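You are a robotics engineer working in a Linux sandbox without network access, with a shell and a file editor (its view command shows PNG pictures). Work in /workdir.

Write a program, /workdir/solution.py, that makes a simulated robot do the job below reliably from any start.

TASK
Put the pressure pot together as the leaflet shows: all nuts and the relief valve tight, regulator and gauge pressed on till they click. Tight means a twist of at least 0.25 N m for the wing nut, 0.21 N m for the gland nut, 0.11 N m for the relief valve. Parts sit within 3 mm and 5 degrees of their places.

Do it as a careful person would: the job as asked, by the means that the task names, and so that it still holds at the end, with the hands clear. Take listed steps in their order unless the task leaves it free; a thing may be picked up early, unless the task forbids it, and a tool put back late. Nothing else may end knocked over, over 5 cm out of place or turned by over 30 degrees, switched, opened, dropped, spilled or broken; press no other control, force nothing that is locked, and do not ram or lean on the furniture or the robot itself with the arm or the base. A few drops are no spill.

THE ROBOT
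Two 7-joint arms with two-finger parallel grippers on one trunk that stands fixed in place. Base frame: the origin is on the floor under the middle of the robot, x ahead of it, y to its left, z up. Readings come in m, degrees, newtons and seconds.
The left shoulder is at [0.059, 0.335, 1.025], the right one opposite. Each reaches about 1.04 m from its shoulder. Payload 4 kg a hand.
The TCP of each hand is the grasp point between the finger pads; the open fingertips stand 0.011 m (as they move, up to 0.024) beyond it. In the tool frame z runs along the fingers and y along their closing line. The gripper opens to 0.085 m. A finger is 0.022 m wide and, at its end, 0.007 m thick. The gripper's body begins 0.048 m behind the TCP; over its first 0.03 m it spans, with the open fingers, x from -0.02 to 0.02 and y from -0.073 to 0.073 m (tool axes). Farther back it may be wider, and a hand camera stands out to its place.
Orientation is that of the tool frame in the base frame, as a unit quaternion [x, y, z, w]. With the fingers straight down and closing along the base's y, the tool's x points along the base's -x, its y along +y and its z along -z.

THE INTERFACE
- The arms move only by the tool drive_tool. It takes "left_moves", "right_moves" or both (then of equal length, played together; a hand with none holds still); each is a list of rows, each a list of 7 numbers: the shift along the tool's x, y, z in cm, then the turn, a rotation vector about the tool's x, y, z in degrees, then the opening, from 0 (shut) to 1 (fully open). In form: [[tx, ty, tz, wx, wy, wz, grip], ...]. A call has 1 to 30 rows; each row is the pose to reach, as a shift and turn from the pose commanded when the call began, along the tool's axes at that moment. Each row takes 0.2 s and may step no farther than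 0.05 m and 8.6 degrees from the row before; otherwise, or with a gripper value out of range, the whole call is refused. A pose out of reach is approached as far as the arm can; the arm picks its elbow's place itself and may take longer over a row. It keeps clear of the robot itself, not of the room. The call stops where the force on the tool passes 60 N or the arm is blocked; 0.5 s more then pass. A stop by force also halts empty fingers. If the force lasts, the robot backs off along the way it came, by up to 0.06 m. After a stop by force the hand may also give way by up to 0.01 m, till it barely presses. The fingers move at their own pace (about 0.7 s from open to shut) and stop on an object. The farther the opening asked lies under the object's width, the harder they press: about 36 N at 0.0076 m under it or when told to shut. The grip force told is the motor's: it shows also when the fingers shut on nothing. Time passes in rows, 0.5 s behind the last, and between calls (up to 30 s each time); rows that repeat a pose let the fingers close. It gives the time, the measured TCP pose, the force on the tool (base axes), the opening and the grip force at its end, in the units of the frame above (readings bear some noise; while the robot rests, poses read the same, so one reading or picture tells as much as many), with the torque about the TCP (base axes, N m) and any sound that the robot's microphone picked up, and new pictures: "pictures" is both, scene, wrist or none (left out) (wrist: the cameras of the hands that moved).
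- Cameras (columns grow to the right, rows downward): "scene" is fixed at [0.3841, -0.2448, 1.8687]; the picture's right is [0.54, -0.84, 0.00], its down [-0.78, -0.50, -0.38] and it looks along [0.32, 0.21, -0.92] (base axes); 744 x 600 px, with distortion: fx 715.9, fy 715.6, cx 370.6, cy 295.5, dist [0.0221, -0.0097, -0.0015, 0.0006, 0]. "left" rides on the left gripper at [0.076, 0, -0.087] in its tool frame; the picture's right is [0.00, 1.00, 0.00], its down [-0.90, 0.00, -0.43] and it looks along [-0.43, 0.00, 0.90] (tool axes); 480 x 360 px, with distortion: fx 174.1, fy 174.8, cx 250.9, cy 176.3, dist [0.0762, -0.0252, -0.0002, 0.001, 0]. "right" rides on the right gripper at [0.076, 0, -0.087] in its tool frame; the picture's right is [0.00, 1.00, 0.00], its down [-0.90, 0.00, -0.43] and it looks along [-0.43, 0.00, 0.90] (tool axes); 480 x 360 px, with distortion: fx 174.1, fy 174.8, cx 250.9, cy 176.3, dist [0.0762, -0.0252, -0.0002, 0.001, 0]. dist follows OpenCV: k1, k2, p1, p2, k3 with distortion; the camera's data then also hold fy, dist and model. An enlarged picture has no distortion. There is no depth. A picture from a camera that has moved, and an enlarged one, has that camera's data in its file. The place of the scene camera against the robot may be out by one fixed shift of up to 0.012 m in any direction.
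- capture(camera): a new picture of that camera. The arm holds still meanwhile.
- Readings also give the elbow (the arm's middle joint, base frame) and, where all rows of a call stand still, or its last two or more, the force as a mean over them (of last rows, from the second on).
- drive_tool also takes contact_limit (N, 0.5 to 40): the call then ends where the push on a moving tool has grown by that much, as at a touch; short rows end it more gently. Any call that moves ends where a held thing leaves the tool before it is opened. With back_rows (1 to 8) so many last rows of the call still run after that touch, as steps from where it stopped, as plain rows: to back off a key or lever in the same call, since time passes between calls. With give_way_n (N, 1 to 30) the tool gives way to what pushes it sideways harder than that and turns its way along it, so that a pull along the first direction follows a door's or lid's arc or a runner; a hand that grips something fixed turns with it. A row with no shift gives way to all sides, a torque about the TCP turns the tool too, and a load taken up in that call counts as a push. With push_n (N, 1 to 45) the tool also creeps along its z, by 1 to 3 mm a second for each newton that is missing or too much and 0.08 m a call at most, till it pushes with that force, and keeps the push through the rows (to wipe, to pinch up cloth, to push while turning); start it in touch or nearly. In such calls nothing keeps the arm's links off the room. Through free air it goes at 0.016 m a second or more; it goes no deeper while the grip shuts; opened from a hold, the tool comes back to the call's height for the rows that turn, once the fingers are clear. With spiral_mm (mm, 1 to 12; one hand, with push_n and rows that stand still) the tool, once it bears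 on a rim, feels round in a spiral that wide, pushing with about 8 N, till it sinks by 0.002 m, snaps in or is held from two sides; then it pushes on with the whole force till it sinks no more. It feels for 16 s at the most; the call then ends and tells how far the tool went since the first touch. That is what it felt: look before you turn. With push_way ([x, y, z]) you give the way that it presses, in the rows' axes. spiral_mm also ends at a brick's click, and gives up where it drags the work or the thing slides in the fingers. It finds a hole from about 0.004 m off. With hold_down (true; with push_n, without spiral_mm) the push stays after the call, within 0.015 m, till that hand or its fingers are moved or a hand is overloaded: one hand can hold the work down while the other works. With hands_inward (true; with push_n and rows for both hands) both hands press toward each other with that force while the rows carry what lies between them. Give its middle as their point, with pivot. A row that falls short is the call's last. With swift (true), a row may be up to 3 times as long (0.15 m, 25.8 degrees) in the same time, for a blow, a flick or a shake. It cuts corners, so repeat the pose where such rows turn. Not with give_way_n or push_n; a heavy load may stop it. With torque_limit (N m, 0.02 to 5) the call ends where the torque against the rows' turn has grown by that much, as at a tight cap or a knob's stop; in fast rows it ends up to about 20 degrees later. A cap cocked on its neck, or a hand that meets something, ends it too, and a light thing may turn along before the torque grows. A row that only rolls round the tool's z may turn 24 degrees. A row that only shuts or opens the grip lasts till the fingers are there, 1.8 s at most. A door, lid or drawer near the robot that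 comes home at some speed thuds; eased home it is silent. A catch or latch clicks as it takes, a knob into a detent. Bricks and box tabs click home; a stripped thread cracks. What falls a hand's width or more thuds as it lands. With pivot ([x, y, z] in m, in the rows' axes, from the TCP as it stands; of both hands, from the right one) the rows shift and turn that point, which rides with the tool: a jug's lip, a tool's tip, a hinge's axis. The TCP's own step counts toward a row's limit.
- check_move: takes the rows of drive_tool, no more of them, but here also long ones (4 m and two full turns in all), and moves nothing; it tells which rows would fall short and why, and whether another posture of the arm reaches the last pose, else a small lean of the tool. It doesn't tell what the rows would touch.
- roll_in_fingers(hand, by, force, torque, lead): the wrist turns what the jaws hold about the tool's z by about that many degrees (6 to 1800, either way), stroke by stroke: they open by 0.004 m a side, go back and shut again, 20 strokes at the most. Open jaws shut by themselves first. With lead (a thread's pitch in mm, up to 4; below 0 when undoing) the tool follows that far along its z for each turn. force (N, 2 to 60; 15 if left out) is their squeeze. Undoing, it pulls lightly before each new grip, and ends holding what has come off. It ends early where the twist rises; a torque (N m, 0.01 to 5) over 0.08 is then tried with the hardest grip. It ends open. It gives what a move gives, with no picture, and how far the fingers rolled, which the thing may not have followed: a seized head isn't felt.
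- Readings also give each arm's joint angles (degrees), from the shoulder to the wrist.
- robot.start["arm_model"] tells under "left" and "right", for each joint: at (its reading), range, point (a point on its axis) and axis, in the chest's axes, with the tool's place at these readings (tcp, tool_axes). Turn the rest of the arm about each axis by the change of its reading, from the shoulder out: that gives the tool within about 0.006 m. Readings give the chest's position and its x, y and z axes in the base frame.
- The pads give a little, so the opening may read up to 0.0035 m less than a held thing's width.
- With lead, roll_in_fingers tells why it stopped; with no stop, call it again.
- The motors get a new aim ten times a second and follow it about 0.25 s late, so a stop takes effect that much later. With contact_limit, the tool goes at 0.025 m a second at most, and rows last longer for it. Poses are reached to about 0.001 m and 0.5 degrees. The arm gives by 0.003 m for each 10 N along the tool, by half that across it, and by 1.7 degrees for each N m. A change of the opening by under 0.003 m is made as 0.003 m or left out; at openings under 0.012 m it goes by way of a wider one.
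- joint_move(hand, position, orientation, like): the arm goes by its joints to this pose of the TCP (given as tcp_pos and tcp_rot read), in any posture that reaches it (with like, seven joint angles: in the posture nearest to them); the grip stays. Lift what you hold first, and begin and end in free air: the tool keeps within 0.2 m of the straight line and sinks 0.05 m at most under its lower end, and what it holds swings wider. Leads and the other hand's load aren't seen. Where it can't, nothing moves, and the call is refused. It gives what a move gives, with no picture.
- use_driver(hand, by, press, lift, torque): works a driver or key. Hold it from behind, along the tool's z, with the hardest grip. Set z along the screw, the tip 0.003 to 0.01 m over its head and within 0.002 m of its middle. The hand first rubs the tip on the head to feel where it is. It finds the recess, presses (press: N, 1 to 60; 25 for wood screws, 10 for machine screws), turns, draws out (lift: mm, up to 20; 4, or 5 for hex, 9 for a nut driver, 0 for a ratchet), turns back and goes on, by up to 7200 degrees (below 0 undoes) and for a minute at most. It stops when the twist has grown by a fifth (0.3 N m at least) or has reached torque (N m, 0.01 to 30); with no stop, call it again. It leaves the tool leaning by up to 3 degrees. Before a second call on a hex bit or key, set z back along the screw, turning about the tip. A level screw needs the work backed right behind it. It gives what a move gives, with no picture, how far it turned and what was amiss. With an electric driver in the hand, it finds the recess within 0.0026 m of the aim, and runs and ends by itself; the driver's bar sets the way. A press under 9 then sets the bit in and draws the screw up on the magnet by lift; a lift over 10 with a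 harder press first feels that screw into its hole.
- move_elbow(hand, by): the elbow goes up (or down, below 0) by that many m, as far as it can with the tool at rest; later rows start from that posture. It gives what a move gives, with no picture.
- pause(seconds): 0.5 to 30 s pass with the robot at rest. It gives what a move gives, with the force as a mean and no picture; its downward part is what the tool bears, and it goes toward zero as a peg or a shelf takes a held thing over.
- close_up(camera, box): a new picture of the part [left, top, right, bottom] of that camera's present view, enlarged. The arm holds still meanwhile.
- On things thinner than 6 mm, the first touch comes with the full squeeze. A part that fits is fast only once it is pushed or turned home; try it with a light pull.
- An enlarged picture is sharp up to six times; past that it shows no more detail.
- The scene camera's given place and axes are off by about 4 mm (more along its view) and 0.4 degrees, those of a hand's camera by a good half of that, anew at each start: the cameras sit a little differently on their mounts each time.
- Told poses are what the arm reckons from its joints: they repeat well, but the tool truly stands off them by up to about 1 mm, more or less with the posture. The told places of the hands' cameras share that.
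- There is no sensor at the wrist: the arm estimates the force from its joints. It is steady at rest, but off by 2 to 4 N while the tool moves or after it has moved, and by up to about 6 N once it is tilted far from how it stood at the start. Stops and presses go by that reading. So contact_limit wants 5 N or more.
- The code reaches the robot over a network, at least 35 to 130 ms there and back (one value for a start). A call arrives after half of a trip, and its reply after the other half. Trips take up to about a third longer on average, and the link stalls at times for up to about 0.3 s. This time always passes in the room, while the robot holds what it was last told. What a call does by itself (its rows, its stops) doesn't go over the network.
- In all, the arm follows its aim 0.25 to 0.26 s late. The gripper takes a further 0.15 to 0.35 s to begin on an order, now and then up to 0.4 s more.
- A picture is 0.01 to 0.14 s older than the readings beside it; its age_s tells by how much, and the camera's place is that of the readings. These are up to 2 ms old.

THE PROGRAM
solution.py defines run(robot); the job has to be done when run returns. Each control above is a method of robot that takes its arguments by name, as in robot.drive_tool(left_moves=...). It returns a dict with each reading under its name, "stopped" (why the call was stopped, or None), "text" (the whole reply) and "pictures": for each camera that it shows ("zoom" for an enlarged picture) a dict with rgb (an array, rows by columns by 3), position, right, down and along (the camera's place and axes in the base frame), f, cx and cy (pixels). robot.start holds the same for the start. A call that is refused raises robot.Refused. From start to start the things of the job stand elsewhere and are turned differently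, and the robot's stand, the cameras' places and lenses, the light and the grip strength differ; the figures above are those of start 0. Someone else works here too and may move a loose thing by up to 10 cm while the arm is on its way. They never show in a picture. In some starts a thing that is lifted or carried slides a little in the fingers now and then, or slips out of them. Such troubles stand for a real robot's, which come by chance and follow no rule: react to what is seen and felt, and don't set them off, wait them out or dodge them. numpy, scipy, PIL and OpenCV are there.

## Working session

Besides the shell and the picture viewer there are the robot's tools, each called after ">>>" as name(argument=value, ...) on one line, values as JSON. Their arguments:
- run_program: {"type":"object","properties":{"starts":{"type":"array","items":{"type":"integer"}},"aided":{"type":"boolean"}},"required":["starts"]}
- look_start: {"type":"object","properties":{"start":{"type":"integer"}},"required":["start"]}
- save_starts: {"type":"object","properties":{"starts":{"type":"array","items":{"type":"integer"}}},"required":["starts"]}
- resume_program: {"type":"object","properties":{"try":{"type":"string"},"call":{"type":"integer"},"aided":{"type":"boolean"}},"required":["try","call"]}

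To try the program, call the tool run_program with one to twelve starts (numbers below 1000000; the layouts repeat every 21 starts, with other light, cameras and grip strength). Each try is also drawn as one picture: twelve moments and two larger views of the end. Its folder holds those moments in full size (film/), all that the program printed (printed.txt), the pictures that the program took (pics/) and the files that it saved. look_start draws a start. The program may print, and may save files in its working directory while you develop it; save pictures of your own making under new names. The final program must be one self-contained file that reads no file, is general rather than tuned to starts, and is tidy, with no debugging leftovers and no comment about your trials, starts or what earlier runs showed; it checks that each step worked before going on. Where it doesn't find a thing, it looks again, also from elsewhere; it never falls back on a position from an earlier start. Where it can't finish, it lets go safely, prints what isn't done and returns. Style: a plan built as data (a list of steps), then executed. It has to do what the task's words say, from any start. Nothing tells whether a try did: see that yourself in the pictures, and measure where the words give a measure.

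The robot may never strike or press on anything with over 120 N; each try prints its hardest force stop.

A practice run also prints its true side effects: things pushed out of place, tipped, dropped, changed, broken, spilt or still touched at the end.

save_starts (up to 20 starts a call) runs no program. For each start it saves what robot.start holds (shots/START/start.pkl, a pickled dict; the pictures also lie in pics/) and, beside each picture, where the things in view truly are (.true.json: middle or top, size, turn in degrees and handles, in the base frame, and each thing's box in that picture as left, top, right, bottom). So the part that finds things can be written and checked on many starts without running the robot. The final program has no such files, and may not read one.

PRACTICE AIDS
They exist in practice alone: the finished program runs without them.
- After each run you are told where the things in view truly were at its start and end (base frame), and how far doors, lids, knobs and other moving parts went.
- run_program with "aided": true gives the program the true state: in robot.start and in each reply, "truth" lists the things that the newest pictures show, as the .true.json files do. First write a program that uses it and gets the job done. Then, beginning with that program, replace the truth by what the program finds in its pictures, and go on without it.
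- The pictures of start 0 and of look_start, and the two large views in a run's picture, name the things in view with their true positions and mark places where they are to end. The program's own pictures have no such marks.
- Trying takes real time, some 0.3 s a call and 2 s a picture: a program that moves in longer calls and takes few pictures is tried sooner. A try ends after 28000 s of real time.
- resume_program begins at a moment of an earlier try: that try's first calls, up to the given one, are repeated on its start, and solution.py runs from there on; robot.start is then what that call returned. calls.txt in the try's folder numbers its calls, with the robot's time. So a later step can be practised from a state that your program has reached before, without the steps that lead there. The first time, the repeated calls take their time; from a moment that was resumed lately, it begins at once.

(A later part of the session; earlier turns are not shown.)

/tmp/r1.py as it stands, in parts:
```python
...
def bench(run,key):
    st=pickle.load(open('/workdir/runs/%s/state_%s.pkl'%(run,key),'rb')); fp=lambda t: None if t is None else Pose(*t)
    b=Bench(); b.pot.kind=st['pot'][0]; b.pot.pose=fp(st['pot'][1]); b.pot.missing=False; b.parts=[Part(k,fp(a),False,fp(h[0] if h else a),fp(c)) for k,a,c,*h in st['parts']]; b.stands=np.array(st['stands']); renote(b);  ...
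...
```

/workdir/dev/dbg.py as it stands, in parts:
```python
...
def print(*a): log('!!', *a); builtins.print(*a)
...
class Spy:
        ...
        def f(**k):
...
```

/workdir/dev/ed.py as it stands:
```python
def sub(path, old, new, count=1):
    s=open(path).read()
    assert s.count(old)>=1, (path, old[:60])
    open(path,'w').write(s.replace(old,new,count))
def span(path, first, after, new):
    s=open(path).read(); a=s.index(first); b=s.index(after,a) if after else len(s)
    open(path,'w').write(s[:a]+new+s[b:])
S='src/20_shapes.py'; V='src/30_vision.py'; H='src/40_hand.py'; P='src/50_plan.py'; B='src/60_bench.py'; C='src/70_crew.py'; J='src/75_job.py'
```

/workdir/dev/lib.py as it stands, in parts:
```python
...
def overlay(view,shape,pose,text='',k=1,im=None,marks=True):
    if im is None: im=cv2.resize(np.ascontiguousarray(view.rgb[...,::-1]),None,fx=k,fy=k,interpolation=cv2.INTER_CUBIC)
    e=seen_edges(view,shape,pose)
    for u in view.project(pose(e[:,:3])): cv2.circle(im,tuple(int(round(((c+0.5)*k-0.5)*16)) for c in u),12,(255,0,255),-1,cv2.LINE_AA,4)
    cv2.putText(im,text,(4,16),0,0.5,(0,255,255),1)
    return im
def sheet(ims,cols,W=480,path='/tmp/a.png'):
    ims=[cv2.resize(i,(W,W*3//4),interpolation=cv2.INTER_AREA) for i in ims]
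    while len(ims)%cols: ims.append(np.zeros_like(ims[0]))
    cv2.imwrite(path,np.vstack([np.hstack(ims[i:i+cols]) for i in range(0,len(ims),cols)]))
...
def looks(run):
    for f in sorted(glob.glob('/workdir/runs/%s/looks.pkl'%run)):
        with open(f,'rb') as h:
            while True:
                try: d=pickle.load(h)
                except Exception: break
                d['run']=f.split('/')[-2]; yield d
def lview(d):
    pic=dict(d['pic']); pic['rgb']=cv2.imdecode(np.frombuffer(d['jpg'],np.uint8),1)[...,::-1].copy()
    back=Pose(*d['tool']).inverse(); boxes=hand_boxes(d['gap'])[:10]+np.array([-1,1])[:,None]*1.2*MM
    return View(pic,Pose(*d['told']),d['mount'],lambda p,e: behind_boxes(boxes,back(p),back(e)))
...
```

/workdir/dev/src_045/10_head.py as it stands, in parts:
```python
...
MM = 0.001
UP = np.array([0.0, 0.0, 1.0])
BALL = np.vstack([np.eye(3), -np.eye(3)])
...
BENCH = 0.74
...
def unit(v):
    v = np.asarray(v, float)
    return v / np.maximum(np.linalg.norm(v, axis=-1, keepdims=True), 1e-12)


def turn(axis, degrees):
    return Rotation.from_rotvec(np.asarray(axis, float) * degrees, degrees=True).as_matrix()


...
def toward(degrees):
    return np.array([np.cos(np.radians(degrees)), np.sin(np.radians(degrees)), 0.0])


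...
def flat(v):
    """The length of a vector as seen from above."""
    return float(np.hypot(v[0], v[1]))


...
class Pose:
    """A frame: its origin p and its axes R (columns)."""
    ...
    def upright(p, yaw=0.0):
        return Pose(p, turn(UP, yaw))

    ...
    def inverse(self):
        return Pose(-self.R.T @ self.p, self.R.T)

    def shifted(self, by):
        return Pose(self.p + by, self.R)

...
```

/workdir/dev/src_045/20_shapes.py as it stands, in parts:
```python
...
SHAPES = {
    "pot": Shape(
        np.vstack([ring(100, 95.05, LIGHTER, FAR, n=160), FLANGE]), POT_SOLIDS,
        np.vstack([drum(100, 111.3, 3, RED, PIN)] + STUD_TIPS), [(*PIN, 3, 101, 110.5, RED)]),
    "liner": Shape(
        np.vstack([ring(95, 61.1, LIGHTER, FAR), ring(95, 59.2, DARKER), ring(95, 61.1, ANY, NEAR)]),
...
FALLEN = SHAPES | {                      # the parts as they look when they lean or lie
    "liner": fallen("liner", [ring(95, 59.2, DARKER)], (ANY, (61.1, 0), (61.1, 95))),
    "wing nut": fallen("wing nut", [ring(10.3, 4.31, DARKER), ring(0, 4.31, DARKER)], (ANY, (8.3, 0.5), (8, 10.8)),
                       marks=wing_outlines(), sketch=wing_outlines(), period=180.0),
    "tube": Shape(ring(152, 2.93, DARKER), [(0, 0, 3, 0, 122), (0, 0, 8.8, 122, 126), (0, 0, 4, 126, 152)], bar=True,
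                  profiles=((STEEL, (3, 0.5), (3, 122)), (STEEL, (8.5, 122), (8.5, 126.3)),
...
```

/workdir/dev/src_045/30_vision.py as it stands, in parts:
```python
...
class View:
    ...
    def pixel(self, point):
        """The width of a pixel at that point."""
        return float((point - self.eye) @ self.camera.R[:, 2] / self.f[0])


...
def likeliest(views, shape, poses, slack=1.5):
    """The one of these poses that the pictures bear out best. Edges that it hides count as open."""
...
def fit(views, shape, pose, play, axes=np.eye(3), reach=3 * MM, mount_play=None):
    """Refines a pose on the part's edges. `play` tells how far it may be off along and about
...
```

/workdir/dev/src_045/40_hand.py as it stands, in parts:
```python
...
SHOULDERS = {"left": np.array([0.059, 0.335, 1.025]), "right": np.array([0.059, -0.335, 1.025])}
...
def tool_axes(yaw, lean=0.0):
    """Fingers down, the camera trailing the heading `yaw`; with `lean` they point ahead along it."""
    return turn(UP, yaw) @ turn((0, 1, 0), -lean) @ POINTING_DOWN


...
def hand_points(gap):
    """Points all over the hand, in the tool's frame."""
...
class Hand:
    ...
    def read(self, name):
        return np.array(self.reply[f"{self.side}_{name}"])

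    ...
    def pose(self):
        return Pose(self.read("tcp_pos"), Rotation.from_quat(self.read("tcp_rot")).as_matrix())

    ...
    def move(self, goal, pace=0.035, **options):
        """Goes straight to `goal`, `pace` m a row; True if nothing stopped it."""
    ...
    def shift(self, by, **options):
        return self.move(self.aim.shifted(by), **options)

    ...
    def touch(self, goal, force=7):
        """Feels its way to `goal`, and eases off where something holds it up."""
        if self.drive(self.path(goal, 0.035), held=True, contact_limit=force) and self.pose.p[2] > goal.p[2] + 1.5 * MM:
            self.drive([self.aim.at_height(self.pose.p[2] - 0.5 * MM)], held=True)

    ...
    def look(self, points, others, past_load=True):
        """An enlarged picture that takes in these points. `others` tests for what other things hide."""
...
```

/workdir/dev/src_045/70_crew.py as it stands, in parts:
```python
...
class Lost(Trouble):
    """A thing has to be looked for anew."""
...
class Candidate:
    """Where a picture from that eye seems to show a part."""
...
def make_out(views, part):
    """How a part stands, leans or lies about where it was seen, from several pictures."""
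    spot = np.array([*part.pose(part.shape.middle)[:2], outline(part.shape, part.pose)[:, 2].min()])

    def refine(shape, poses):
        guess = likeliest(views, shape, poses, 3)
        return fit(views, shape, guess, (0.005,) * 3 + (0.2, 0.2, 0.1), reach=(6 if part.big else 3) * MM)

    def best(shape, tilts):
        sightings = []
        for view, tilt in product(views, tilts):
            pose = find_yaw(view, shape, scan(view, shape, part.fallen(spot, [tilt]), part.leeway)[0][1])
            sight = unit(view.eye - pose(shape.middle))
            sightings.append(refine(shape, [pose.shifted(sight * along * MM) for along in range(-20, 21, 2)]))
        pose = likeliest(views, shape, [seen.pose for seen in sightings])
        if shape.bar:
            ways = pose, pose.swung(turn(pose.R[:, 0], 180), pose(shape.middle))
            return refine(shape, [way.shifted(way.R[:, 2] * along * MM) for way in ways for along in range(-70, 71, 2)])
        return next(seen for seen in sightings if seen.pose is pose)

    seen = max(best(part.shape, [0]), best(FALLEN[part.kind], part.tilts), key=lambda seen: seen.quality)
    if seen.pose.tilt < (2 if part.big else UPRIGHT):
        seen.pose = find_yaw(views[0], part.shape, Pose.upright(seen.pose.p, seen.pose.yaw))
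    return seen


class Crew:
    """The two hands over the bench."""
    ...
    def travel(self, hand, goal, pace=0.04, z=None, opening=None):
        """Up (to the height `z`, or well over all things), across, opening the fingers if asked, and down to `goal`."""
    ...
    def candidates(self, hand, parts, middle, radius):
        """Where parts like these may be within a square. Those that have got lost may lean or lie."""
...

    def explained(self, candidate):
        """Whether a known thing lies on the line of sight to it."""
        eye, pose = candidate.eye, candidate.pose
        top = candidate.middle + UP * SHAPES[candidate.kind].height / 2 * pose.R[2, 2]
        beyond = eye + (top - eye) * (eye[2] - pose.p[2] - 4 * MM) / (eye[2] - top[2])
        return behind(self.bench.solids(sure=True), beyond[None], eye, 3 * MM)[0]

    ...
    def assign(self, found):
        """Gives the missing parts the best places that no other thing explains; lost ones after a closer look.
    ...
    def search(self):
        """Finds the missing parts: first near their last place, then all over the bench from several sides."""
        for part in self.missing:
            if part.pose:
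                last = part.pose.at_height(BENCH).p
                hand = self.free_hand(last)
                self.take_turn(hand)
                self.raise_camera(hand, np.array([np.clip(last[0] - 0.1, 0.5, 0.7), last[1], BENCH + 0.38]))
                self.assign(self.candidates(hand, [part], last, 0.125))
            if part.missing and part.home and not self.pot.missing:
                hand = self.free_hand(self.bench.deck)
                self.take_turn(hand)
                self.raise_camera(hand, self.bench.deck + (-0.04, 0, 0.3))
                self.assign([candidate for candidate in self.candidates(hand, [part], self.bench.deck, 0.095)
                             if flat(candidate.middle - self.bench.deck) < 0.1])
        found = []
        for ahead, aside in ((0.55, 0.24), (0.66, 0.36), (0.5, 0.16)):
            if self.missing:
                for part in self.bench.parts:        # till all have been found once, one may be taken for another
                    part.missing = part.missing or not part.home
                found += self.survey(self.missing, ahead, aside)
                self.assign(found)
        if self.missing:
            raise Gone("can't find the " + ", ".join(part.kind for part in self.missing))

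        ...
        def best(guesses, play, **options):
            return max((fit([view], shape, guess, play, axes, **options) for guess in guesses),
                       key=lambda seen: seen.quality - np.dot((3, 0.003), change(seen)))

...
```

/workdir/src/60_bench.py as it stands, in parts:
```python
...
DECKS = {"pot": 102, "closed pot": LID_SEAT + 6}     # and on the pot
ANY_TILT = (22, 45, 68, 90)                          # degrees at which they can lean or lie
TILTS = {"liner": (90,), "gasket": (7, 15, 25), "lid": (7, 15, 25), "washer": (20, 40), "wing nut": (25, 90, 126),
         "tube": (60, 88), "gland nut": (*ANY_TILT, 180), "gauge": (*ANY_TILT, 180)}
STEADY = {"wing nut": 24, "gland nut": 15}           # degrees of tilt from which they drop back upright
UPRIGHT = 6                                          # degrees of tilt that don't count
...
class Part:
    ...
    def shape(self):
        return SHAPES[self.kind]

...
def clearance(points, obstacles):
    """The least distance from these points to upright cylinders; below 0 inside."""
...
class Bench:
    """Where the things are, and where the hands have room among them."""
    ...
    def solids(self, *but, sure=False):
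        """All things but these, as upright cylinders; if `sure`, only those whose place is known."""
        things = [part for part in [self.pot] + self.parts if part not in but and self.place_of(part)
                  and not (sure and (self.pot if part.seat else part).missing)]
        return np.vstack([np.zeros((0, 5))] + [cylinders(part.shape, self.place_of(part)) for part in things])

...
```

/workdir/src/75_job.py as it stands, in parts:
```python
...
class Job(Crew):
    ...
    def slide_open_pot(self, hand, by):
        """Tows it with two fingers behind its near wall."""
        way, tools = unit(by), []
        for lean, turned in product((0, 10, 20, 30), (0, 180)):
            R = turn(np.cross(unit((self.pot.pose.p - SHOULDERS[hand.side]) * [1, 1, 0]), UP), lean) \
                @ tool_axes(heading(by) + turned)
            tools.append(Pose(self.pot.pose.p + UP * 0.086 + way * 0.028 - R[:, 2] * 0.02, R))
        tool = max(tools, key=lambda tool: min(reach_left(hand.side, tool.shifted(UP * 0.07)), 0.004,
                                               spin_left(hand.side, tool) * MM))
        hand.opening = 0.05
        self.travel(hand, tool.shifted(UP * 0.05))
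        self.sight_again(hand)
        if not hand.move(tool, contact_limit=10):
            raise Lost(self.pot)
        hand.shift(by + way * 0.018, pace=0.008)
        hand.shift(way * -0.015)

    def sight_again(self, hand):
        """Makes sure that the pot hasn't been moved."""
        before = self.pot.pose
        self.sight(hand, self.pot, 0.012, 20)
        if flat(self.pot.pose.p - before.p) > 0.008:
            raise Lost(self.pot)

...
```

```bash
cd /workdir && sed -n 143,170p src/20_shapes.py; sed -n '/def best_rest/,/def best_seat/p' src/60_bench.py; cat /tmp/sv.py | head -40; sed -n 1,40p dev/lib.py | cut -c1-200 | grep -n "def \|exec"
```

```text
                  + [line((-3, 28, 29), (3, 28, 29), (0, 1, 0), ANY, n=4)]),
        [(0, 0, 14, 42, 54, BLUE), (0, 0, 15, 20, 37, DARKER)]),
    "gauge": Shape(
        np.vstack([ring(37.3, 17.97, LIGHTER), drum(20, 36, 20.4, DARKER)]),
        [(0, 0, 11, 0, 19), (0, 0, 20.5, 19, 36)],
        np.vstack([line(NEEDLE * 3 + side * 0.45 + UP * 37.3, NEEDLE * 13 + side * 0.45 + UP * 37.3, side, DARKER, n=14)
                   for side in (ACROSS_NEEDLE, -ACROSS_NEEDLE)])),
}


def fallen(kind, faces, *profiles, **more):
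    return Shape(np.vstack(faces), SHAPES[kind].solids / MM, profiles=profiles, **more)


FALLEN = SHAPES | {                      # the parts as they look when they lean or lie
    "liner": fallen("liner", [ring(95, 59.2, DARKER)], (ANY, (61.1, 0), (61.1, 95))),
    "wing nut": fallen("wing nut", [ring(10.3, 4.31, DARKER), ring(0, 4.31, DARKER)], (ANY, (8.3, 0.5), (8, 10.8)),
                       marks=wing_outlines(), sketch=wing_outlines(), period=180.0),
    "tube": Shape(ring(152, 2.93, DARKER), [(0, 0, 3, 0, 122), (0, 0, 8.8, 122, 126), (0, 0, 4, 126, 152)], bar=True,
                  profiles=((STEEL, (3, 0.5), (3, 122)), (STEEL, (8.5, 122), (8.5, 126.3)),
                            (STEEL, (4, 126.3), (4, 151)))),
    "gland nut": fallen("gland nut", [ring(15.3, 7.15, DARKER), ring(0, 10.9, ANY)],
                        (BRASS, (15.4, 0.3), (15.4, 15.3))),
    "valve": fallen("valve", [ring(0, 5, DARKER)], (BRASS, (9.9, 0.5), (9.7, 22), (5.2, 26)),
                    (RED, (6, 26), (7.5, 28.6), (7.5, 34), (4.7, 36))),
    "regulator": fallen("regulator", [ring(0, 6, DARKER)], (BRASS, (10.1, 0), (10.1, 15.5)),
                        (DARKER, (11, 15.7), (14.9, 18.8), (14.4, 37)), (BLUE, (13.5, 39), (13.5, 55.2), (10.3, 58))),
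    "gauge": fallen("gauge", [ring(37.3, 17.97, LIGHTER), ring(0, 5.2, DARKER)], (BRASS, (10.2, 0.5), (10.2, 17)),
    def best_rest(self, side, load, now):
        """Where to set down a load now at that pose: upright if the hand can, else with its top toward the arm."""
        part, spots, axes = load.part, self.free_spots(side), righted(load, now)
        if Pose(R=axes).tilt <= STEADY.get(part.kind, 0) + 1:
            spot = part.home.p if part.big or part.kind == "tube" else spots[0]
            goals = (part.resting(spot, turn(UP, yaw) @ axes) for yaw in range(0, 360, 15))
            return max(goals, key=lambda goal: self.ease(side, load, goal))

        def worth(lying):
            R = tool_axes(heading(lying.R[:, 2]), -48)
            anew = Pose(lying(UP * GRIPS[part.kind].waist * MM) - R[:, 2] * 0.02, R)
            return min(self.ease(side, load, lying), self.room_for(anew, 0.05, part) - 4 * MM, 2 * MM)
        return max((part.resting(spot, turn(UP, bearing(side, spot) + yaw - heading(axes[:, 2])) @ axes)
                    for spot in spots for yaw in (180, 150, 210, 120, 240, 100, 260)), key=worth)

    def best_rescue(self, step, part, failed):
        """The room left by the best way to take up a part that leans or lies, that hand, and its pose on the part.
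        It prefers a way in which the part can then be stood up, and shuns the tool axes that `failed`."""
        grip, options = part.grip, []
        floor, downhill = outline(part.shape, part.pose)[:, 2].min(), heading(-part.pose.R[2])
        yaws = grip.yaws if part.shape.period < 360 else downhill + np.arange(0, 360, 10)
        tips, depth = tip_length(grip.width * MM), min(grip.waist + 1.5, 9) * MM
        fingers = hand_points((grip.width + 2 * grip.room) * MM)
        for yaw, lean, wall in product(yaws, range(-175, 181, 5), (1, -1) if grip.wall else (1,)):
            R = part.pose.R @ tool_axes(yaw, lean)
            slant, slope = degrees_between(R[:, 2], -UP), abs(R[2, 1])
            for aside in (0, 6, -6) if slant < 56 and slope < 0.55 else ():
                tool = Pose(part.waist + R @ [aside * MM, wall * grip.wall * MM, depth - tips], R)
                rise = max(floor - 0.5 * MM - tool(fingers)[:, 2].min(), 0)
                if depth + rise * R[2, 2] > 1.5 * MM and abs(aside * MM + rise * R[2, 0]) < 8 * MM:
                    load = Load(part, tool.shifted(UP * rise).inverse() @ part.pose, grip.width * MM)
                    left = Pose(R=righted(load, part.pose)).tilt
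                    cost = 0.5 * (slant + abs(lean)) + 100 * slope + 3 * (rise / MM + abs(aside)) \
                        + 0.3 * left + 60 * (left > 30)
                    options += [(cost + shunned(tool, failed) + 60 * flat(tool.p - SHOULDERS[side]), side, load)
                                for side in SHOULDERS]
        best = (-1.0, None, None)
        for _, side, load in sorted(options, key=lambda option: option[0]):
            margin = self.ease(side, load, part.pose, 0.016)
            if margin > best[0] + 0.5 * MM:
                best = margin, side, load.pose.inverse()
            if margin > 2 * MM:
                break
        return best

    def best_seat(self, step, side, load):
exec(open('/workdir/dev/lib.py').read())
class FH:
    def __init__(s,side): s.side=side; s.load=None; s.aim=PARKED[side]
for run in sys.argv[1:]:
    L=[]
    for d in looks(run):
        if 'survey' not in d['who']: break
        L.append(d)
    c=Crew.__new__(Crew); c.hands={s:FH(s) for s in SHOULDERS}; c.bench=Bench(); c.pot=c.bench.pot; c.doubts=[]
    c.park=c.raise_camera=lambda *a: None; it=iter(L); c.look=lambda *a: lview(next(it))
    f='/tmp/sv_%s.pkl'%run
    try: found=[Candidate(a,b,Pose(p,R),e) for a,b,p,R,e in pickle.load(open(f,'rb'))]
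    except Exception: found=c.survey(c.missing,0,0); pickle.dump([(x.score,x.kind,x.pose.p,x.pose.R,x.eye) for x in found],open(f,'wb'))
    c.assign(found); lay=layout(int(run.split('start')[1]))
    T={}
    for d in L[:10]:
        for k,v in d['truth'].items(): T.setdefault(k,[]).extend(v)
    print(run,[(p.kind,'missing' if p.missing else round(1000*min(flat(tpose(p.kind,t).p-p.pose.p) for t in T[TN[p.kind]]))) for p in [c.pot]+c.bench.parts if p.missing or min(flat(tpose(p.kind,t).p-p.pose.p) for t in T[TN[p.kind]])>0.007],flush=True)
3:for _f in sorted(glob.glob('/workdir/src/*.py')): exec(compile(open(_f).read(),_f,'exec'))
5:def loadpic(path):
7:def overlay(view,shape,pose,text='',k=1,im=None,marks=True):
13:def sheet(ims,cols,W=480,path='/tmp/a.png'):
17:def ps(p): return '(%.1f %.1f %.1f) yaw %.1f tilt %.1f'%(*(p.p*1000),p.yaw,p.tilt)
18:def ring_stats(view,shape,pose,reach=1.5*MM,marks=False):
29:def unwrap(view,pose,z,r0,r1,k=12,W=900,marks=(),at=(0,0)):
36:def dview(d,mount=np.zeros(6)):
39:def bundle(views,make,x0,sig,solids,iters=(3,2,1,0.6,0.4),verbose=True):
```

```bash
cd /workdir && cat > /tmp/c1.py <<'EOF'
import glob
exec('\n'.join(open(f).read() for f in sorted(glob.glob('/workdir/src/*.py'))))
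for opening,h in ((0.05,0.086),(0.04,0.086),(0.035,0.086),(0.04,0.089),(0.03,0.088)):
    out=[]
    for lean in (0,10,20,30):
        worst=1
        for yaw in range(-30,31,5):
          for y in (-0.03,0.03):
            for hd in (160,180,200):
              for turned in (0,180):
                pot=Pose.upright(np.array([0.76,y,BENCH]),yaw); way=toward(hd)
                R=turn(np.cross(unit((pot.p-SHOULDERS['right'])*[1,1,0]),UP),lean)@tool_axes(hd+turned)
                tool=Pose(pot.p+UP*h+way*0.028-R[:,2]*0.02,R)
                pts=pot.inverse()(tool(hand_points(opening)))
                studs=clearance(pts,SHAPES['pot'].solids[2:])
                r=np.hypot(pts[:,0],pts[:,1]); rim=np.where(pts[:,2]<0.102,0.062-r,np.hypot(np.maximum(0.062-r,0),pts[:,2]-0.102)).min()
                worst=min(worst,studs); wr=rim if 'wr' not in dir() or wr is None else min(wr,rim)
        out.append('lean%d studs %.1f rim %.1f'%(lean,worst*1e3,wr*1e3)); wr=None
    print(opening,h,' | '.join(out))
EOF
OMP_NUM_THREADS=1 python3 /tmp/c1.py; python3 - <<'EOF'
import cv2,numpy as np,glob
ims=[cv2.resize(cv2.imread(sorted(glob.glob('/workdir/runs/048_start%d/fit*sight_seated*'%s))[-1]),(400,300)) for s in (204,208,211)]
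cv2.imwrite('/tmp/a.png',np.hstack(ims))
EOF
```

```text
0.05 0.086 lean0 studs 9.0 rim 6.8 | lean10 studs 2.0 rim 3.9 | lean20 studs -2.2 rim 0.2 | lean30 studs -3.8 rim -23.8
0.04 0.086 lean0 studs 12.3 rim 10.3 | lean10 studs 5.1 rim 6.9 | lean20 studs -2.7 rim 2.3 | lean30 studs -3.6 rim -19.7
0.035 0.086 lean0 studs 14.3 rim 11.9 | lean10 studs 4.9 rim 8.5 | lean20 studs -2.3 rim 2.6 | lean30 studs -3.4 rim -17.8
0.04 0.089 lean0 studs 12.7 rim 10.3 | lean10 studs 5.7 rim 7.8 | lean20 studs -1.1 rim 3.9 | lean30 studs -3.6 rim -19.5
0.03 0.088 lean0 studs 16.2 rim 13.4 | lean10 studs 6.6 rim 10.5 | lean20 studs -1.3 rim 4.8 | lean30 studs -3.3 rim -15.7Traceback (most recent call last):
  File "<stdin>", line 2, in <module>
IndexError: list index out of range
```

View /tmp/a.png

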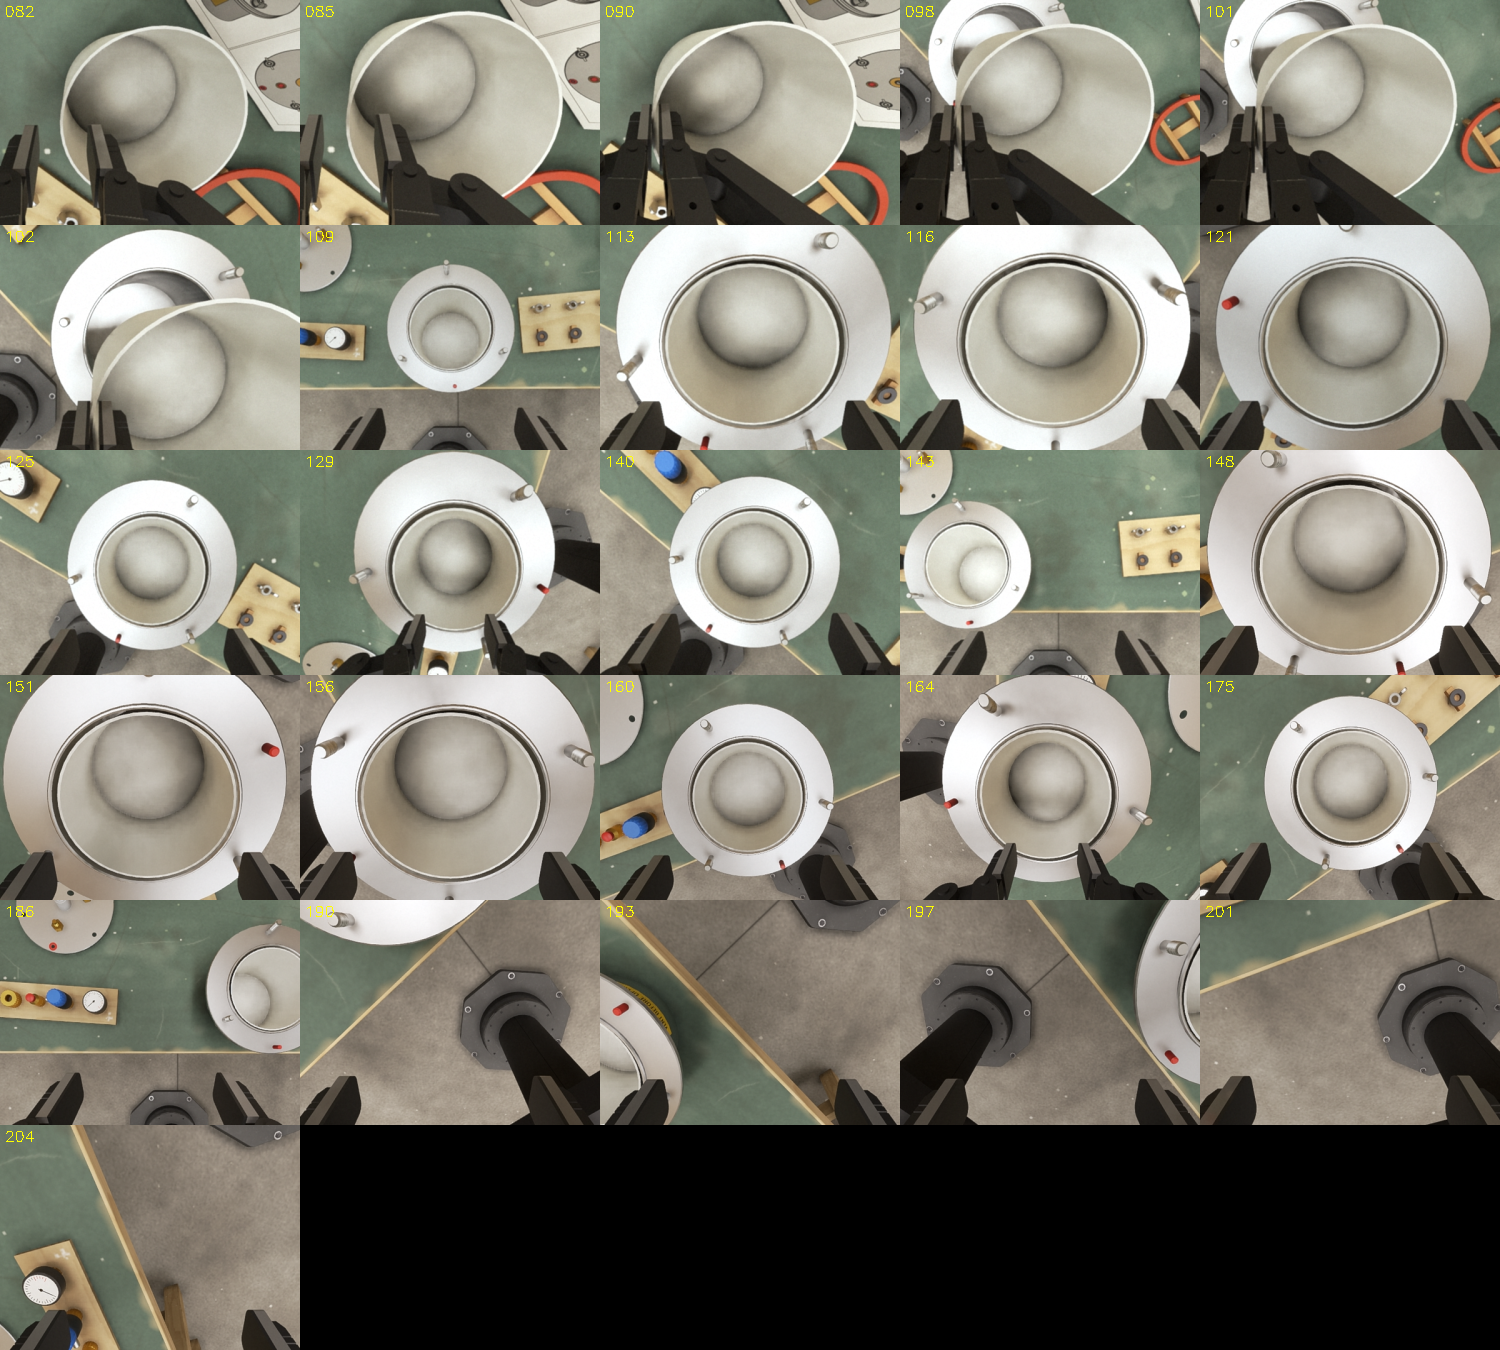

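```bash
cd /workdir && rm /tmp/a.png; cat > /tmp/e2.py <<'EOF'
exec(open('dev/ed.py').read())
sub(J,'''        hand.opening = 0.05
        self.travel(hand, tool.shifted(UP * 0.05))
        self.sight_again(hand)
        if not hand.move(tool, contact_limit=10):
            raise Lost(self.pot)
        hand.shift(by + way * 0.018, pace=0.008)
''','''        hand.opening = 0.04
        self.travel(hand, tool.shifted(UP * 0.05))
        self.sight_again(hand)
        hand.touch(tool, force=10)
        if hand.pose.p[2] > tool.p[2] + 8 * MM:
            raise Lost(self.pot)
        hand.shift(by + way * 0.021, pace=0.008)
''')
sub(B,'''ANY_TILT = (22, 45, 68, 90)                          # degrees at which they can lean or lie
TILTS = {"liner": (90,), "gasket": (7, 15, 25), "lid": (7, 15, 25), "washer": (20, 40), "wing nut": (25, 90, 126),
         "tube": (60, 88), "gland nut": (*ANY_TILT, 180), "gauge": (*ANY_TILT, 180)}
''','''LODGED = {"liner": 45}                               # mm that it sinks into the pot's mouth where it leans there
ANY_TILT = (22, 45, 68, 90)                          # degrees at which they can lean or lie
TILTS = {"liner": (15, 25, 35, 90), "gasket": (7, 15, 25), "lid": (7, 15, 25), "washer": (20, 40),
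         "wing nut": (25, 90, 126), "tube": (60, 88), "gland nut": (*ANY_TILT, 180), "gauge": (*ANY_TILT, 180)}
''')
sub(C,'''                self.assign([candidate for candidate in self.candidates(hand, [part], self.bench.deck, 0.095)
                             if flat(candidate.middle - self.bench.deck) < 0.1])
''','''                level = self.bench.deck - UP * LODGED.get(part.kind, 0) * MM
                self.assign([candidate for candidate in self.candidates(hand, [part], level, 0.095)
                             if flat(candidate.middle - level) < 0.1])
''')
EOF
python3 /tmp/e2.py && cat > /tmp/l1.py <<'EOF'
exec(open('/workdir/dev/lib.py').read())
import time
ims=[]
for s in sys.argv[1:]:
    L=[d for d in looks('048_start'+s) if d['who'][1:3]==['candidates','search']]
    d=[d for d in L if abs(d['told'][0][2]-1.142)<0.012 and abs(d['tool'][0][1])<0.05][0]
    c=Crew.__new__(Crew); c.bench=Bench(); c.pot=c.bench.pot; c.pot.pose=Pose(*d['pot']); c.pot.missing=False; c.doubts=[]
    part=c.bench.parts[0]; part.home=Pose(np.array([0.8,-0.2,BENCH])); v=lview(d); c.look=lambda *a: v
    t=time.time(); f=c.candidates(None,[part],c.bench.deck-UP*0.045,0.095); f.sort(key=lambda x:-x.score)
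    tr=d['truth'].get('pot liner',[{}])[0]
    print(s,'%.0fs'%(time.time()-t),'true',tr.get('centre'),tr.get('tilt'),[('%.2f'%x.score,np.round(x.middle*1000).tolist(),round(x.pose.tilt),int(c.explained(x))) for x in f[:3]],flush=True)
    ims.append(overlay(v,FALLEN['liner'],f[0].pose,s) if f else v.rgb[...,::-1].copy())
sheet(ims,len(ims),300)
EOF
OMP_NUM_THREADS=1 OPENBLAS_NUM_THREADS=1 python3 /tmp/l1.py 204 206 208 210 211
```

```text
Traceback (most recent call last):
  File "/tmp/l1.py", line 6, in <module>
    d=[d for d in L if abs(d['told'][0][2]-1.142)<0.012 and abs(d['tool'][0][1])<0.05][0]
      ~~~~~~~~~~~~~~~~~~~~~~~~~~~~~~~~~~~~~~~~~~~~~~~~~~~~~~~~~~~~~~~~~~~~~~~~~~~~~~~~^^^
IndexError: list index out of range
```

```bash
cd /workdir && sed -i "s/d\['who'\]\[1:3\]==\['candidates','search'\]/'candidates' in d['who'] and 'survey' not in d['who']/; s/^    d=\[d for d in L if .*/    d=[d for d in L if abs(d['told'][0][2]-1.142)<0.012 and d['pot'][0][0]<0.65][0]/" /tmp/l1.py && OMP_NUM_THREADS=1 OPENBLAS_NUM_THREADS=1 python3 /tmp/l1.py 204 206 208 210 211
```

```text
204 3s true [0.585, 0.001, 0.871] 34 [('0.15', [595.0, 14.0, 864.0], 91, 0), ('0.12', [532.0, 5.0, 858.0], 92, 0), ('0.08', [483.0, -87.0, 861.0], 92, 0)]
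206 3s true [0.575, 0.004, 0.871] 34 [('0.28', [575.0, 4.0, 871.0], 33, 1), ('0.16', [543.0, -37.0, 858.0], 93, 0), ('0.14', [531.0, -1.0, 865.0], 88, 0)]
208 3s true [0.581, 0.006, 0.871] 36 [('0.15', [584.0, 10.0, 878.0], 35, 1), ('0.15', [561.0, -41.0, 863.0], 92, 0), ('0.13', [567.0, 15.0, 866.0], 25, 1)]
210 3s true [0.586, 0.002, 0.869] 31 [('0.32', [587.0, 2.0, 867.0], 30, 1), ('0.13', [594.0, -1.0, 878.0], 32, 1), ('0.13', [578.0, -22.0, 873.0], 24, 1)]
211 3s true [0.58, -0.014, 0.866] 24 [('0.22', [584.0, -8.0, 870.0], 34, 1), ('0.20', [536.0, -18.0, 863.0], 90, 0), ('0.20', [590.0, -17.0, 879.0], 35, 0)]
```

View /tmp/a.png

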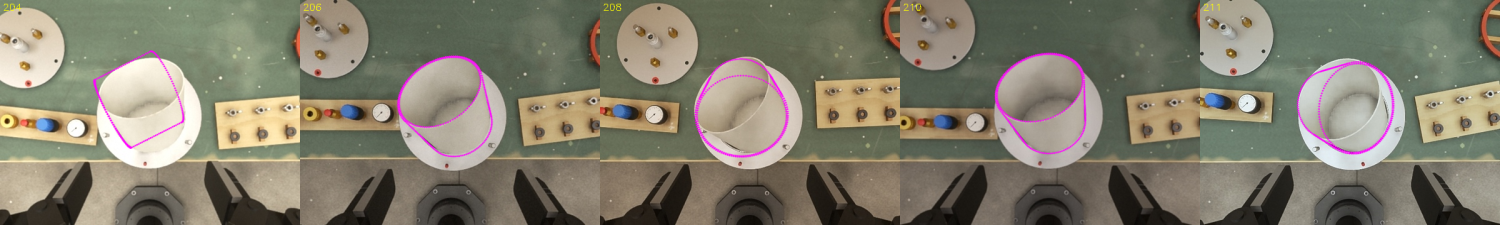

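```bash
cd /workdir && sed -n '/^def edges_of\|^def visible\|^def silhouette/,+3p' src/30_vision.py | head -20; sed -n 72,215p src/30_vision.py
```

```text
def contour(eye, look, *profile):
    """The outline of a turned body: where its surface turns away from that eye."""
    corners = np.array([(0, profile[0][1]), *profile, (0, profile[-1][1])], float)
    normals, sight = unit(np.diff(corners, axis=0)[:, ::-1] * [1, -1]), eye / MM
    for (r, z), pair in zip(corners[1:-1], zip(normals, normals[1:])):
        rim = ring(z, r, look)
        below, above = (rim[:, 6:9] * out + UP * up for out, up in pair)
        rim[:, 6:9] = unit(below + above)
        yield rim[np.sum(below * (eye - rim[:, :3]), 1) * np.sum(above * (eye - rim[:, :3]), 1) < 0]
    for (r0, z0), (r1, z1), (out, up) in zip(corners[1:-2], corners[2:-1], normals[1:-1]):
        cosine = (r0 - up / out * (sight[2] - z0)) / max(flat(sight), 1)
        for s in (1, -1) if abs(cosine) < 0.9 else ():
            side = toward(heading(sight) + s * np.degrees(np.arccos(cosine)))
            yield line(side * r0 + UP * z0, side * r1 + UP * z1, side * out + UP * up, look,
                       n=int(np.sqrt(10 * (z1 - z0))))


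def all_edges(shape, eye):
    rows = [shape.body] + ([] if shape.marks is None else [shape.marks])
    rows += [edges for profile in shape.profiles for edges in contour(eye, *profile)]
    for x, y, r, z0, z1, look in shape.flanks:
        sight = (eye / MM - [x, y, 0]) * [1, 1, 0]
        for s in (1, -1) if flat(sight) > 2 * r else ():
            out = toward(heading(sight) + s * np.degrees(np.arccos(r / flat(sight))))
            rows.append(line(out * r + [x, y, z0], out * r + [x, y, z1], out, look, n=int(4 + (z1 - z0) / 3)))
    return np.vstack(rows)


def seen_edges(view, shape, pose):
    """The edges of a part at that pose that lie in the picture and aren't covered."""
    eye = pose.inverse()(view.eye)
    edges = facing(all_edges(shape, eye), shape.solids, eye)
    points = pose(edges[:, :3])
    return edges[view.shows(points) & ~view.hidden(points, view.eye)]


def steps_across(view, edges, pose, reach):
    """How sharply each edge's cue steps, up to `reach` pixels to both sides of where it should lie.
    Gives the pixels, their normals, the offsets tried and the steps (edges by offsets)."""
    uv = view.project(pose(edges[:, :3]))
    along = unit(view.project(pose(edges[:, :3] + 1e-4 * edges[:, 3:6])) - uv)
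    normal = along[:, ::-1] * [1, -1]
    normal *= np.sign(np.sum(normal * (view.project(pose(edges[:, :3] + 1e-4 * edges[:, 6:9])) - uv), 1))[:, None]
    offsets = np.arange(-np.ceil(reach) - 3, np.ceil(reach) + 3.1, 0.5)
    at = uv[:, None, None] + offsets[:, None, None] * normal[:, None, None] \
        + np.array([-1.5, 0, 1.5])[:, None] * along[:, None, None]
    step = np.zeros((len(edges), len(offsets)))
    for cue in np.unique(edges[:, 9]):
        own = edges[:, 9] == cue
        profiles = [map_coordinates(picture, [at[own, ..., 1], at[own, ..., 0]], order=1, mode="nearest").mean(2)
                    for picture in view.pictures_of(cue)]
        steps = -2 * gaussian_filter1d(np.array(profiles), 1.5, axis=2, order=1)
        step[own] = np.linalg.norm(steps, axis=0) if cue == ANY[0] else steps[0] * edges[own, 10:11]
    return uv, normal, offsets[5:-5], step[:, 5:-5]


FAINT = 0.012        # the step per pixel of a cue below which an edge hardly counts


def stencil(view, shape, pose, step):
    """A part's edges, cast from the eye onto levels of a grid round its middle: rows of
    (level, cue, column, row, the outward direction's x and y, sign)."""
    eye = pose.inverse()(view.eye)
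    edges = facing(all_edges(shape.plain, eye), shape.solids, eye)
    edges = edges[::1 + len(edges) // 70 * (pose.tilt > 1)]
    points = pose(edges[:, :3])
    rays = (points - view.eye) / (points - view.eye)[:, 2:]
    levels = np.rint(points[:, 2] / (2 * step))
    cells = (points + rays * (levels * 2 * step - points[:, 2])[:, None] - pose(shape.middle)) / step
    along, outward = (way - rays * way[:, 2:] for way in (edges[:, 3:6] @ pose.R.T, edges[:, 6:9] @ pose.R.T))
    normals = unit(np.cross(along, UP))
    normals *= np.sign(np.sum(normals * outward, 1))[:, None]
    return np.column_stack([levels, edges[:, 9], np.rint(cells[:, :2]), normals[:, :2], edges[:, 10]])


def scan(view, shape, poses, radius, count=1):
    """The likeliest of these poses, each shifted sideways by up to `radius`, as (score, pose).
    In all of them the part's middle is over the same spot."""
    middle = poses[0](shape.middle)
    step = max(view.pixel(poses[0](UP * shape.height)), radius / 150, shape.radius / 60,
               1.8 * MM * bool(shape.profiles))
    stencils = [stencil(view, shape, pose, step) for pose in poses]
    n, rim = int(np.ceil(radius / step)), int(np.abs(np.vstack(stencils)[:, 2:4]).max(initial=0))
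    span = np.arange(-n - rim, n + rim + 1) * step
    ground = np.stack([*np.meshgrid(span, span), np.zeros((len(span),) * 2)], -1) + middle * [1, 1, 0]
    blur = max(0.6, 0.5 * step / view.pixel(poses[0].p))

    @lru_cache(maxsize=None)
    def slopes(level, cue):
        """Where a level shows, and how the cue falls off there (for any cue: as doubled angles)."""
        points = ground + UP * level * 2 * step
        uv, coarse = view.project(points).astype(np.float32), points[::4, ::4]
        covered = view.hidden(coarse.reshape(-1, 3), view.eye).reshape(coarse.shape[:2])
        valid = view.shows(points) & ~np.kron(covered, np.ones((4, 4), bool))[:len(span), :len(span)]
        plans = [cv2.remap(cv2.GaussianBlur(picture, (0, 0), blur), uv[..., 0], uv[..., 1], cv2.INTER_LINEAR,
                           borderMode=cv2.BORDER_REPLICATE) for picture in view.pictures_of(cue)]
        gx, gy = (np.array([cv2.Sobel(plan, -1, *way) / -8 for plan in plans]) for way in ((1, 0), (0, 1)))
        weight = valid / (np.sum(gx * gx + gy * gy, 0) + FAINT ** 2)
        if cue == ANY[0]:
            return valid, np.sum(gx * gx - gy * gy, 0) * weight, np.sum(2 * gx * gy, 0) * weight
        return valid, gx[0] * np.sqrt(weight), gy[0] * np.sqrt(weight)

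    score, which = np.full((2 * n + 1,) * 2, -1, np.float32), np.zeros((2 * n + 1,) * 2, int)
    for index, edges in enumerate(stencils):
        total, shown = np.zeros((2, *score.shape), np.float32)
        for level, cue, col, row, nx, ny, sign in edges.tolist():
            col, row = int(col) + rim, int(row) + rim
            valid, a, b = (plan[row:row + 2 * n + 1, col:col + 2 * n + 1] for plan in slopes(level, cue))
            if sign:
                match = a * nx + b * ny
                total += match * np.abs(match) * sign
            else:
                total += a * (nx * nx - ny * ny) + b * (2 * nx * ny)
            shown += valid
        total /= np.maximum(shown, (0.75 if shape.profiles else 0.45) * max(len(edges), 1))
        which[total > score], score = index, np.maximum(score, total)
    found = []
    for _ in range(count):
        row, col = np.unravel_index(np.argmax(score), score.shape)
        found.append((float(score[row, col]), poses[which[row, col]].shifted(np.array([col - n, row - n, 0]) * step)))
        cv2.circle(score, (int(col), int(row)), int(shape.radius / step), -1, -1)
    return found


def likeliest(views, shape, poses, slack=1.5):
    """The one of these poses that the pictures bear out best. Edges that it hides count as open."""
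    def support(view, pose):
        edges = seen_edges(view, shape, pose)
        if not len(edges):
            return 0.0
        _, _, offsets, step = steps_across(view, edges, pose, slack)
        step = np.maximum((step * np.exp(-0.25 * (offsets / slack) ** 2)).max(1), 0)
        return np.sum(step / (step + 3 * FAINT) - 0.25)
    return max(poses, key=lambda pose: sum(support(view, pose) for view in views))


def find_yaw(view, shape, pose, within=180.0):
    """That pose, turned about the part's axis as the picture has it."""
    if shape.marks is None:
        return pose
    step = np.clip(np.degrees(1.5 * view.pixel(pose.p) / np.hypot(*shape.marks[:, :2].T).max()), 1, 3)
    angles = np.arange(0, min(within, shape.period / 2) + step / 2, step)
```

```bash
cd /workdir && cat > /tmp/e3.py <<'EOF'
exec(open('dev/ed.py').read())
sub(B,'''LODGED = {"liner": 45}                               # mm that it sinks into the pot's mouth where it leans there
''','')
sub(B,'''TILTS = {"liner": (15, 25, 35, 90), "gasket": (7, 15, 25), "lid": (7, 15, 25), "washer": (20, 40),
         "wing nut": (25, 90, 126), "tube": (60, 88), "gland nut": (*ANY_TILT, 180), "gauge": (*ANY_TILT, 180)}
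''','''TILTS = {"liner": (90,), "gasket": (7, 15, 25), "lid": (7, 15, 25), "washer": (20, 40), "wing nut": (25, 90, 126),
         "tube": (60, 88), "gland nut": (*ANY_TILT, 180), "gauge": (*ANY_TILT, 180)}
''')
sub(C,'''                level = self.bench.deck - UP * LODGED.get(part.kind, 0) * MM
                self.assign([candidate for candidate in self.candidates(hand, [part], level, 0.095)
                             if flat(candidate.middle - level) < 0.1])
''','''                on_top = self.candidates(hand, [part], self.bench.deck, 0.095) + self.lodgings(hand, part)
                self.assign([candidate for candidate in on_top if flat(candidate.middle - self.bench.deck) < 0.1])
''')
sub(C,'''    def explained(self, candidate):
''','''    def lodgings(self, hand, part):
        """How the liner may lean in the pot's mouth, with its wall and its bottom on the rim."""
        if part.kind != "liner":
            return []
        view = self.look(hand, self.bench.deck + UP * 0.03 + BALL * 0.11, part)
        poses = [Pose.upright(self.bench.deck, yaw) @ Pose(np.array([9, 0, 13 + 0.46 * tilt]) * MM, turn((0, 1, 0), tilt))
                 @ Pose(-part.shape.middle) for tilt in range(12, 55, 3) for yaw in range(0, 360, 5)]
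        guess = likeliest([view], part.shape, poses, 2 * MM / view.pixel(self.bench.deck))
        seen = fit([view], part.shape, guess, (0.003,) * 3 + (0.05, 0.05, 0), reach=4 * MM)
        return [Candidate(seen.quality, part.kind, seen.pose, view.eye)]

    def explained(self, candidate):
''')
sub(C,'''    seen = max(best(part.shape, [0]), best(FALLEN[part.kind], part.tilts), key=lambda seen: seen.quality)
''','''    sightings = [best(part.shape, [0]), best(FALLEN[part.kind], part.tilts)]
    if part.big:
        sightings.append(refine(part.shape, [part.pose]))
    seen = max(sightings, key=lambda seen: seen.quality)
''')
EOF
python3 /tmp/e3.py && sed -i "s/f=c.candidates(None,\[part\],c.bench.deck-UP\*0.045,0.095)/f=c.lodgings(None,part)+c.candidates(None,[part],c.bench.deck,0.095)/" /tmp/l1.py && OMP_NUM_THREADS=1 OPENBLAS_NUM_THREADS=1 python3 /tmp/l1.py 204 206 208 210 211; sed -n '/def ease/,/def best_rest/p' src/60_bench.py; for s in 204 206 208 210 211; do grep -B4 "GATE liner off" runs/048_start$s/log.txt | grep "#" | tail -1 | cut -c1-60; done
```

```text
204 7s true [0.585, 0.001, 0.871] 34 [('0.63', [585.0, 2.0, 871.0], 35, 1), ('0.18', [561.0, -15.0, 907.0], 92, 0), ('0.12', [580.0, 0.0, 907.0], 89, 0)]
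206 7s true [0.575, 0.004, 0.871] 34 [('0.68', [575.0, 4.0, 871.0], 34, 1), ('0.19', [554.0, -12.0, 908.0], 88, 0), ('0.17', [553.0, -1.0, 900.0], 0, 0)]
208 6s true [0.581, 0.006, 0.871] 36 [('0.70', [581.0, 6.0, 871.0], 36, 1), ('0.20', [563.0, -12.0, 910.0], 89, 0), ('0.16', [576.0, 17.0, 909.0], 89, 0)]
210 7s true [0.586, 0.002, 0.869] 31 [('0.67', [586.0, 1.0, 869.0], 31, 1), ('0.19', [563.0, -12.0, 907.0], 86, 0), ('0.17', [564.0, -4.0, 899.0], 0, 0)]
211 7s true [0.58, -0.014, 0.866] 24 [('0.74', [580.0, -14.0, 866.0], 24, 1), ('0.22', [565.0, -31.0, 902.0], 91, 0), ('0.17', [561.0, -21.0, 900.0], 0, 0)]
    def ease(self, side, load, goal, over=0.006):
        """How well a hand can hold its load at that pose, to take it up or to set it down."""
        tool = goal @ load.pose.inverse()
        margin = min(reach_left(side, tool.shifted(UP * 0.08)), spin_left(side, tool) * MM, headroom(tool, over), 0.006)
        if margin > -5 * MM:
            margin = min(margin, self.room_for(tool.shifted(UP * 2.5 * MM), round(load.gap + 0.012, 3), load.part))
        return margin - 1e-5 * abs(spin(side, tool) - 180)

    def best_rest(self, side, load, now):
  #86 t152 r n11  (504.2 -1.1 1010.1) yaw180.0 ln25.7 F 0 -1
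  #228 t441 r n7  (495.7 -2.2 1008.3) yaw-179.9 ln25.8 F -2 
  #89 t160 r n10  (504.3 -2.1 1009.1) yaw-179.9 ln25.4 F -0 
  #90 t164 r n8  (506.7 -3.5 1008.4) yaw180.0 ln25.7 F -1 -1
  #86 t154 r n13  (504.0 -20.9 1008.9) yaw-179.9 ln25.3 F -1
```

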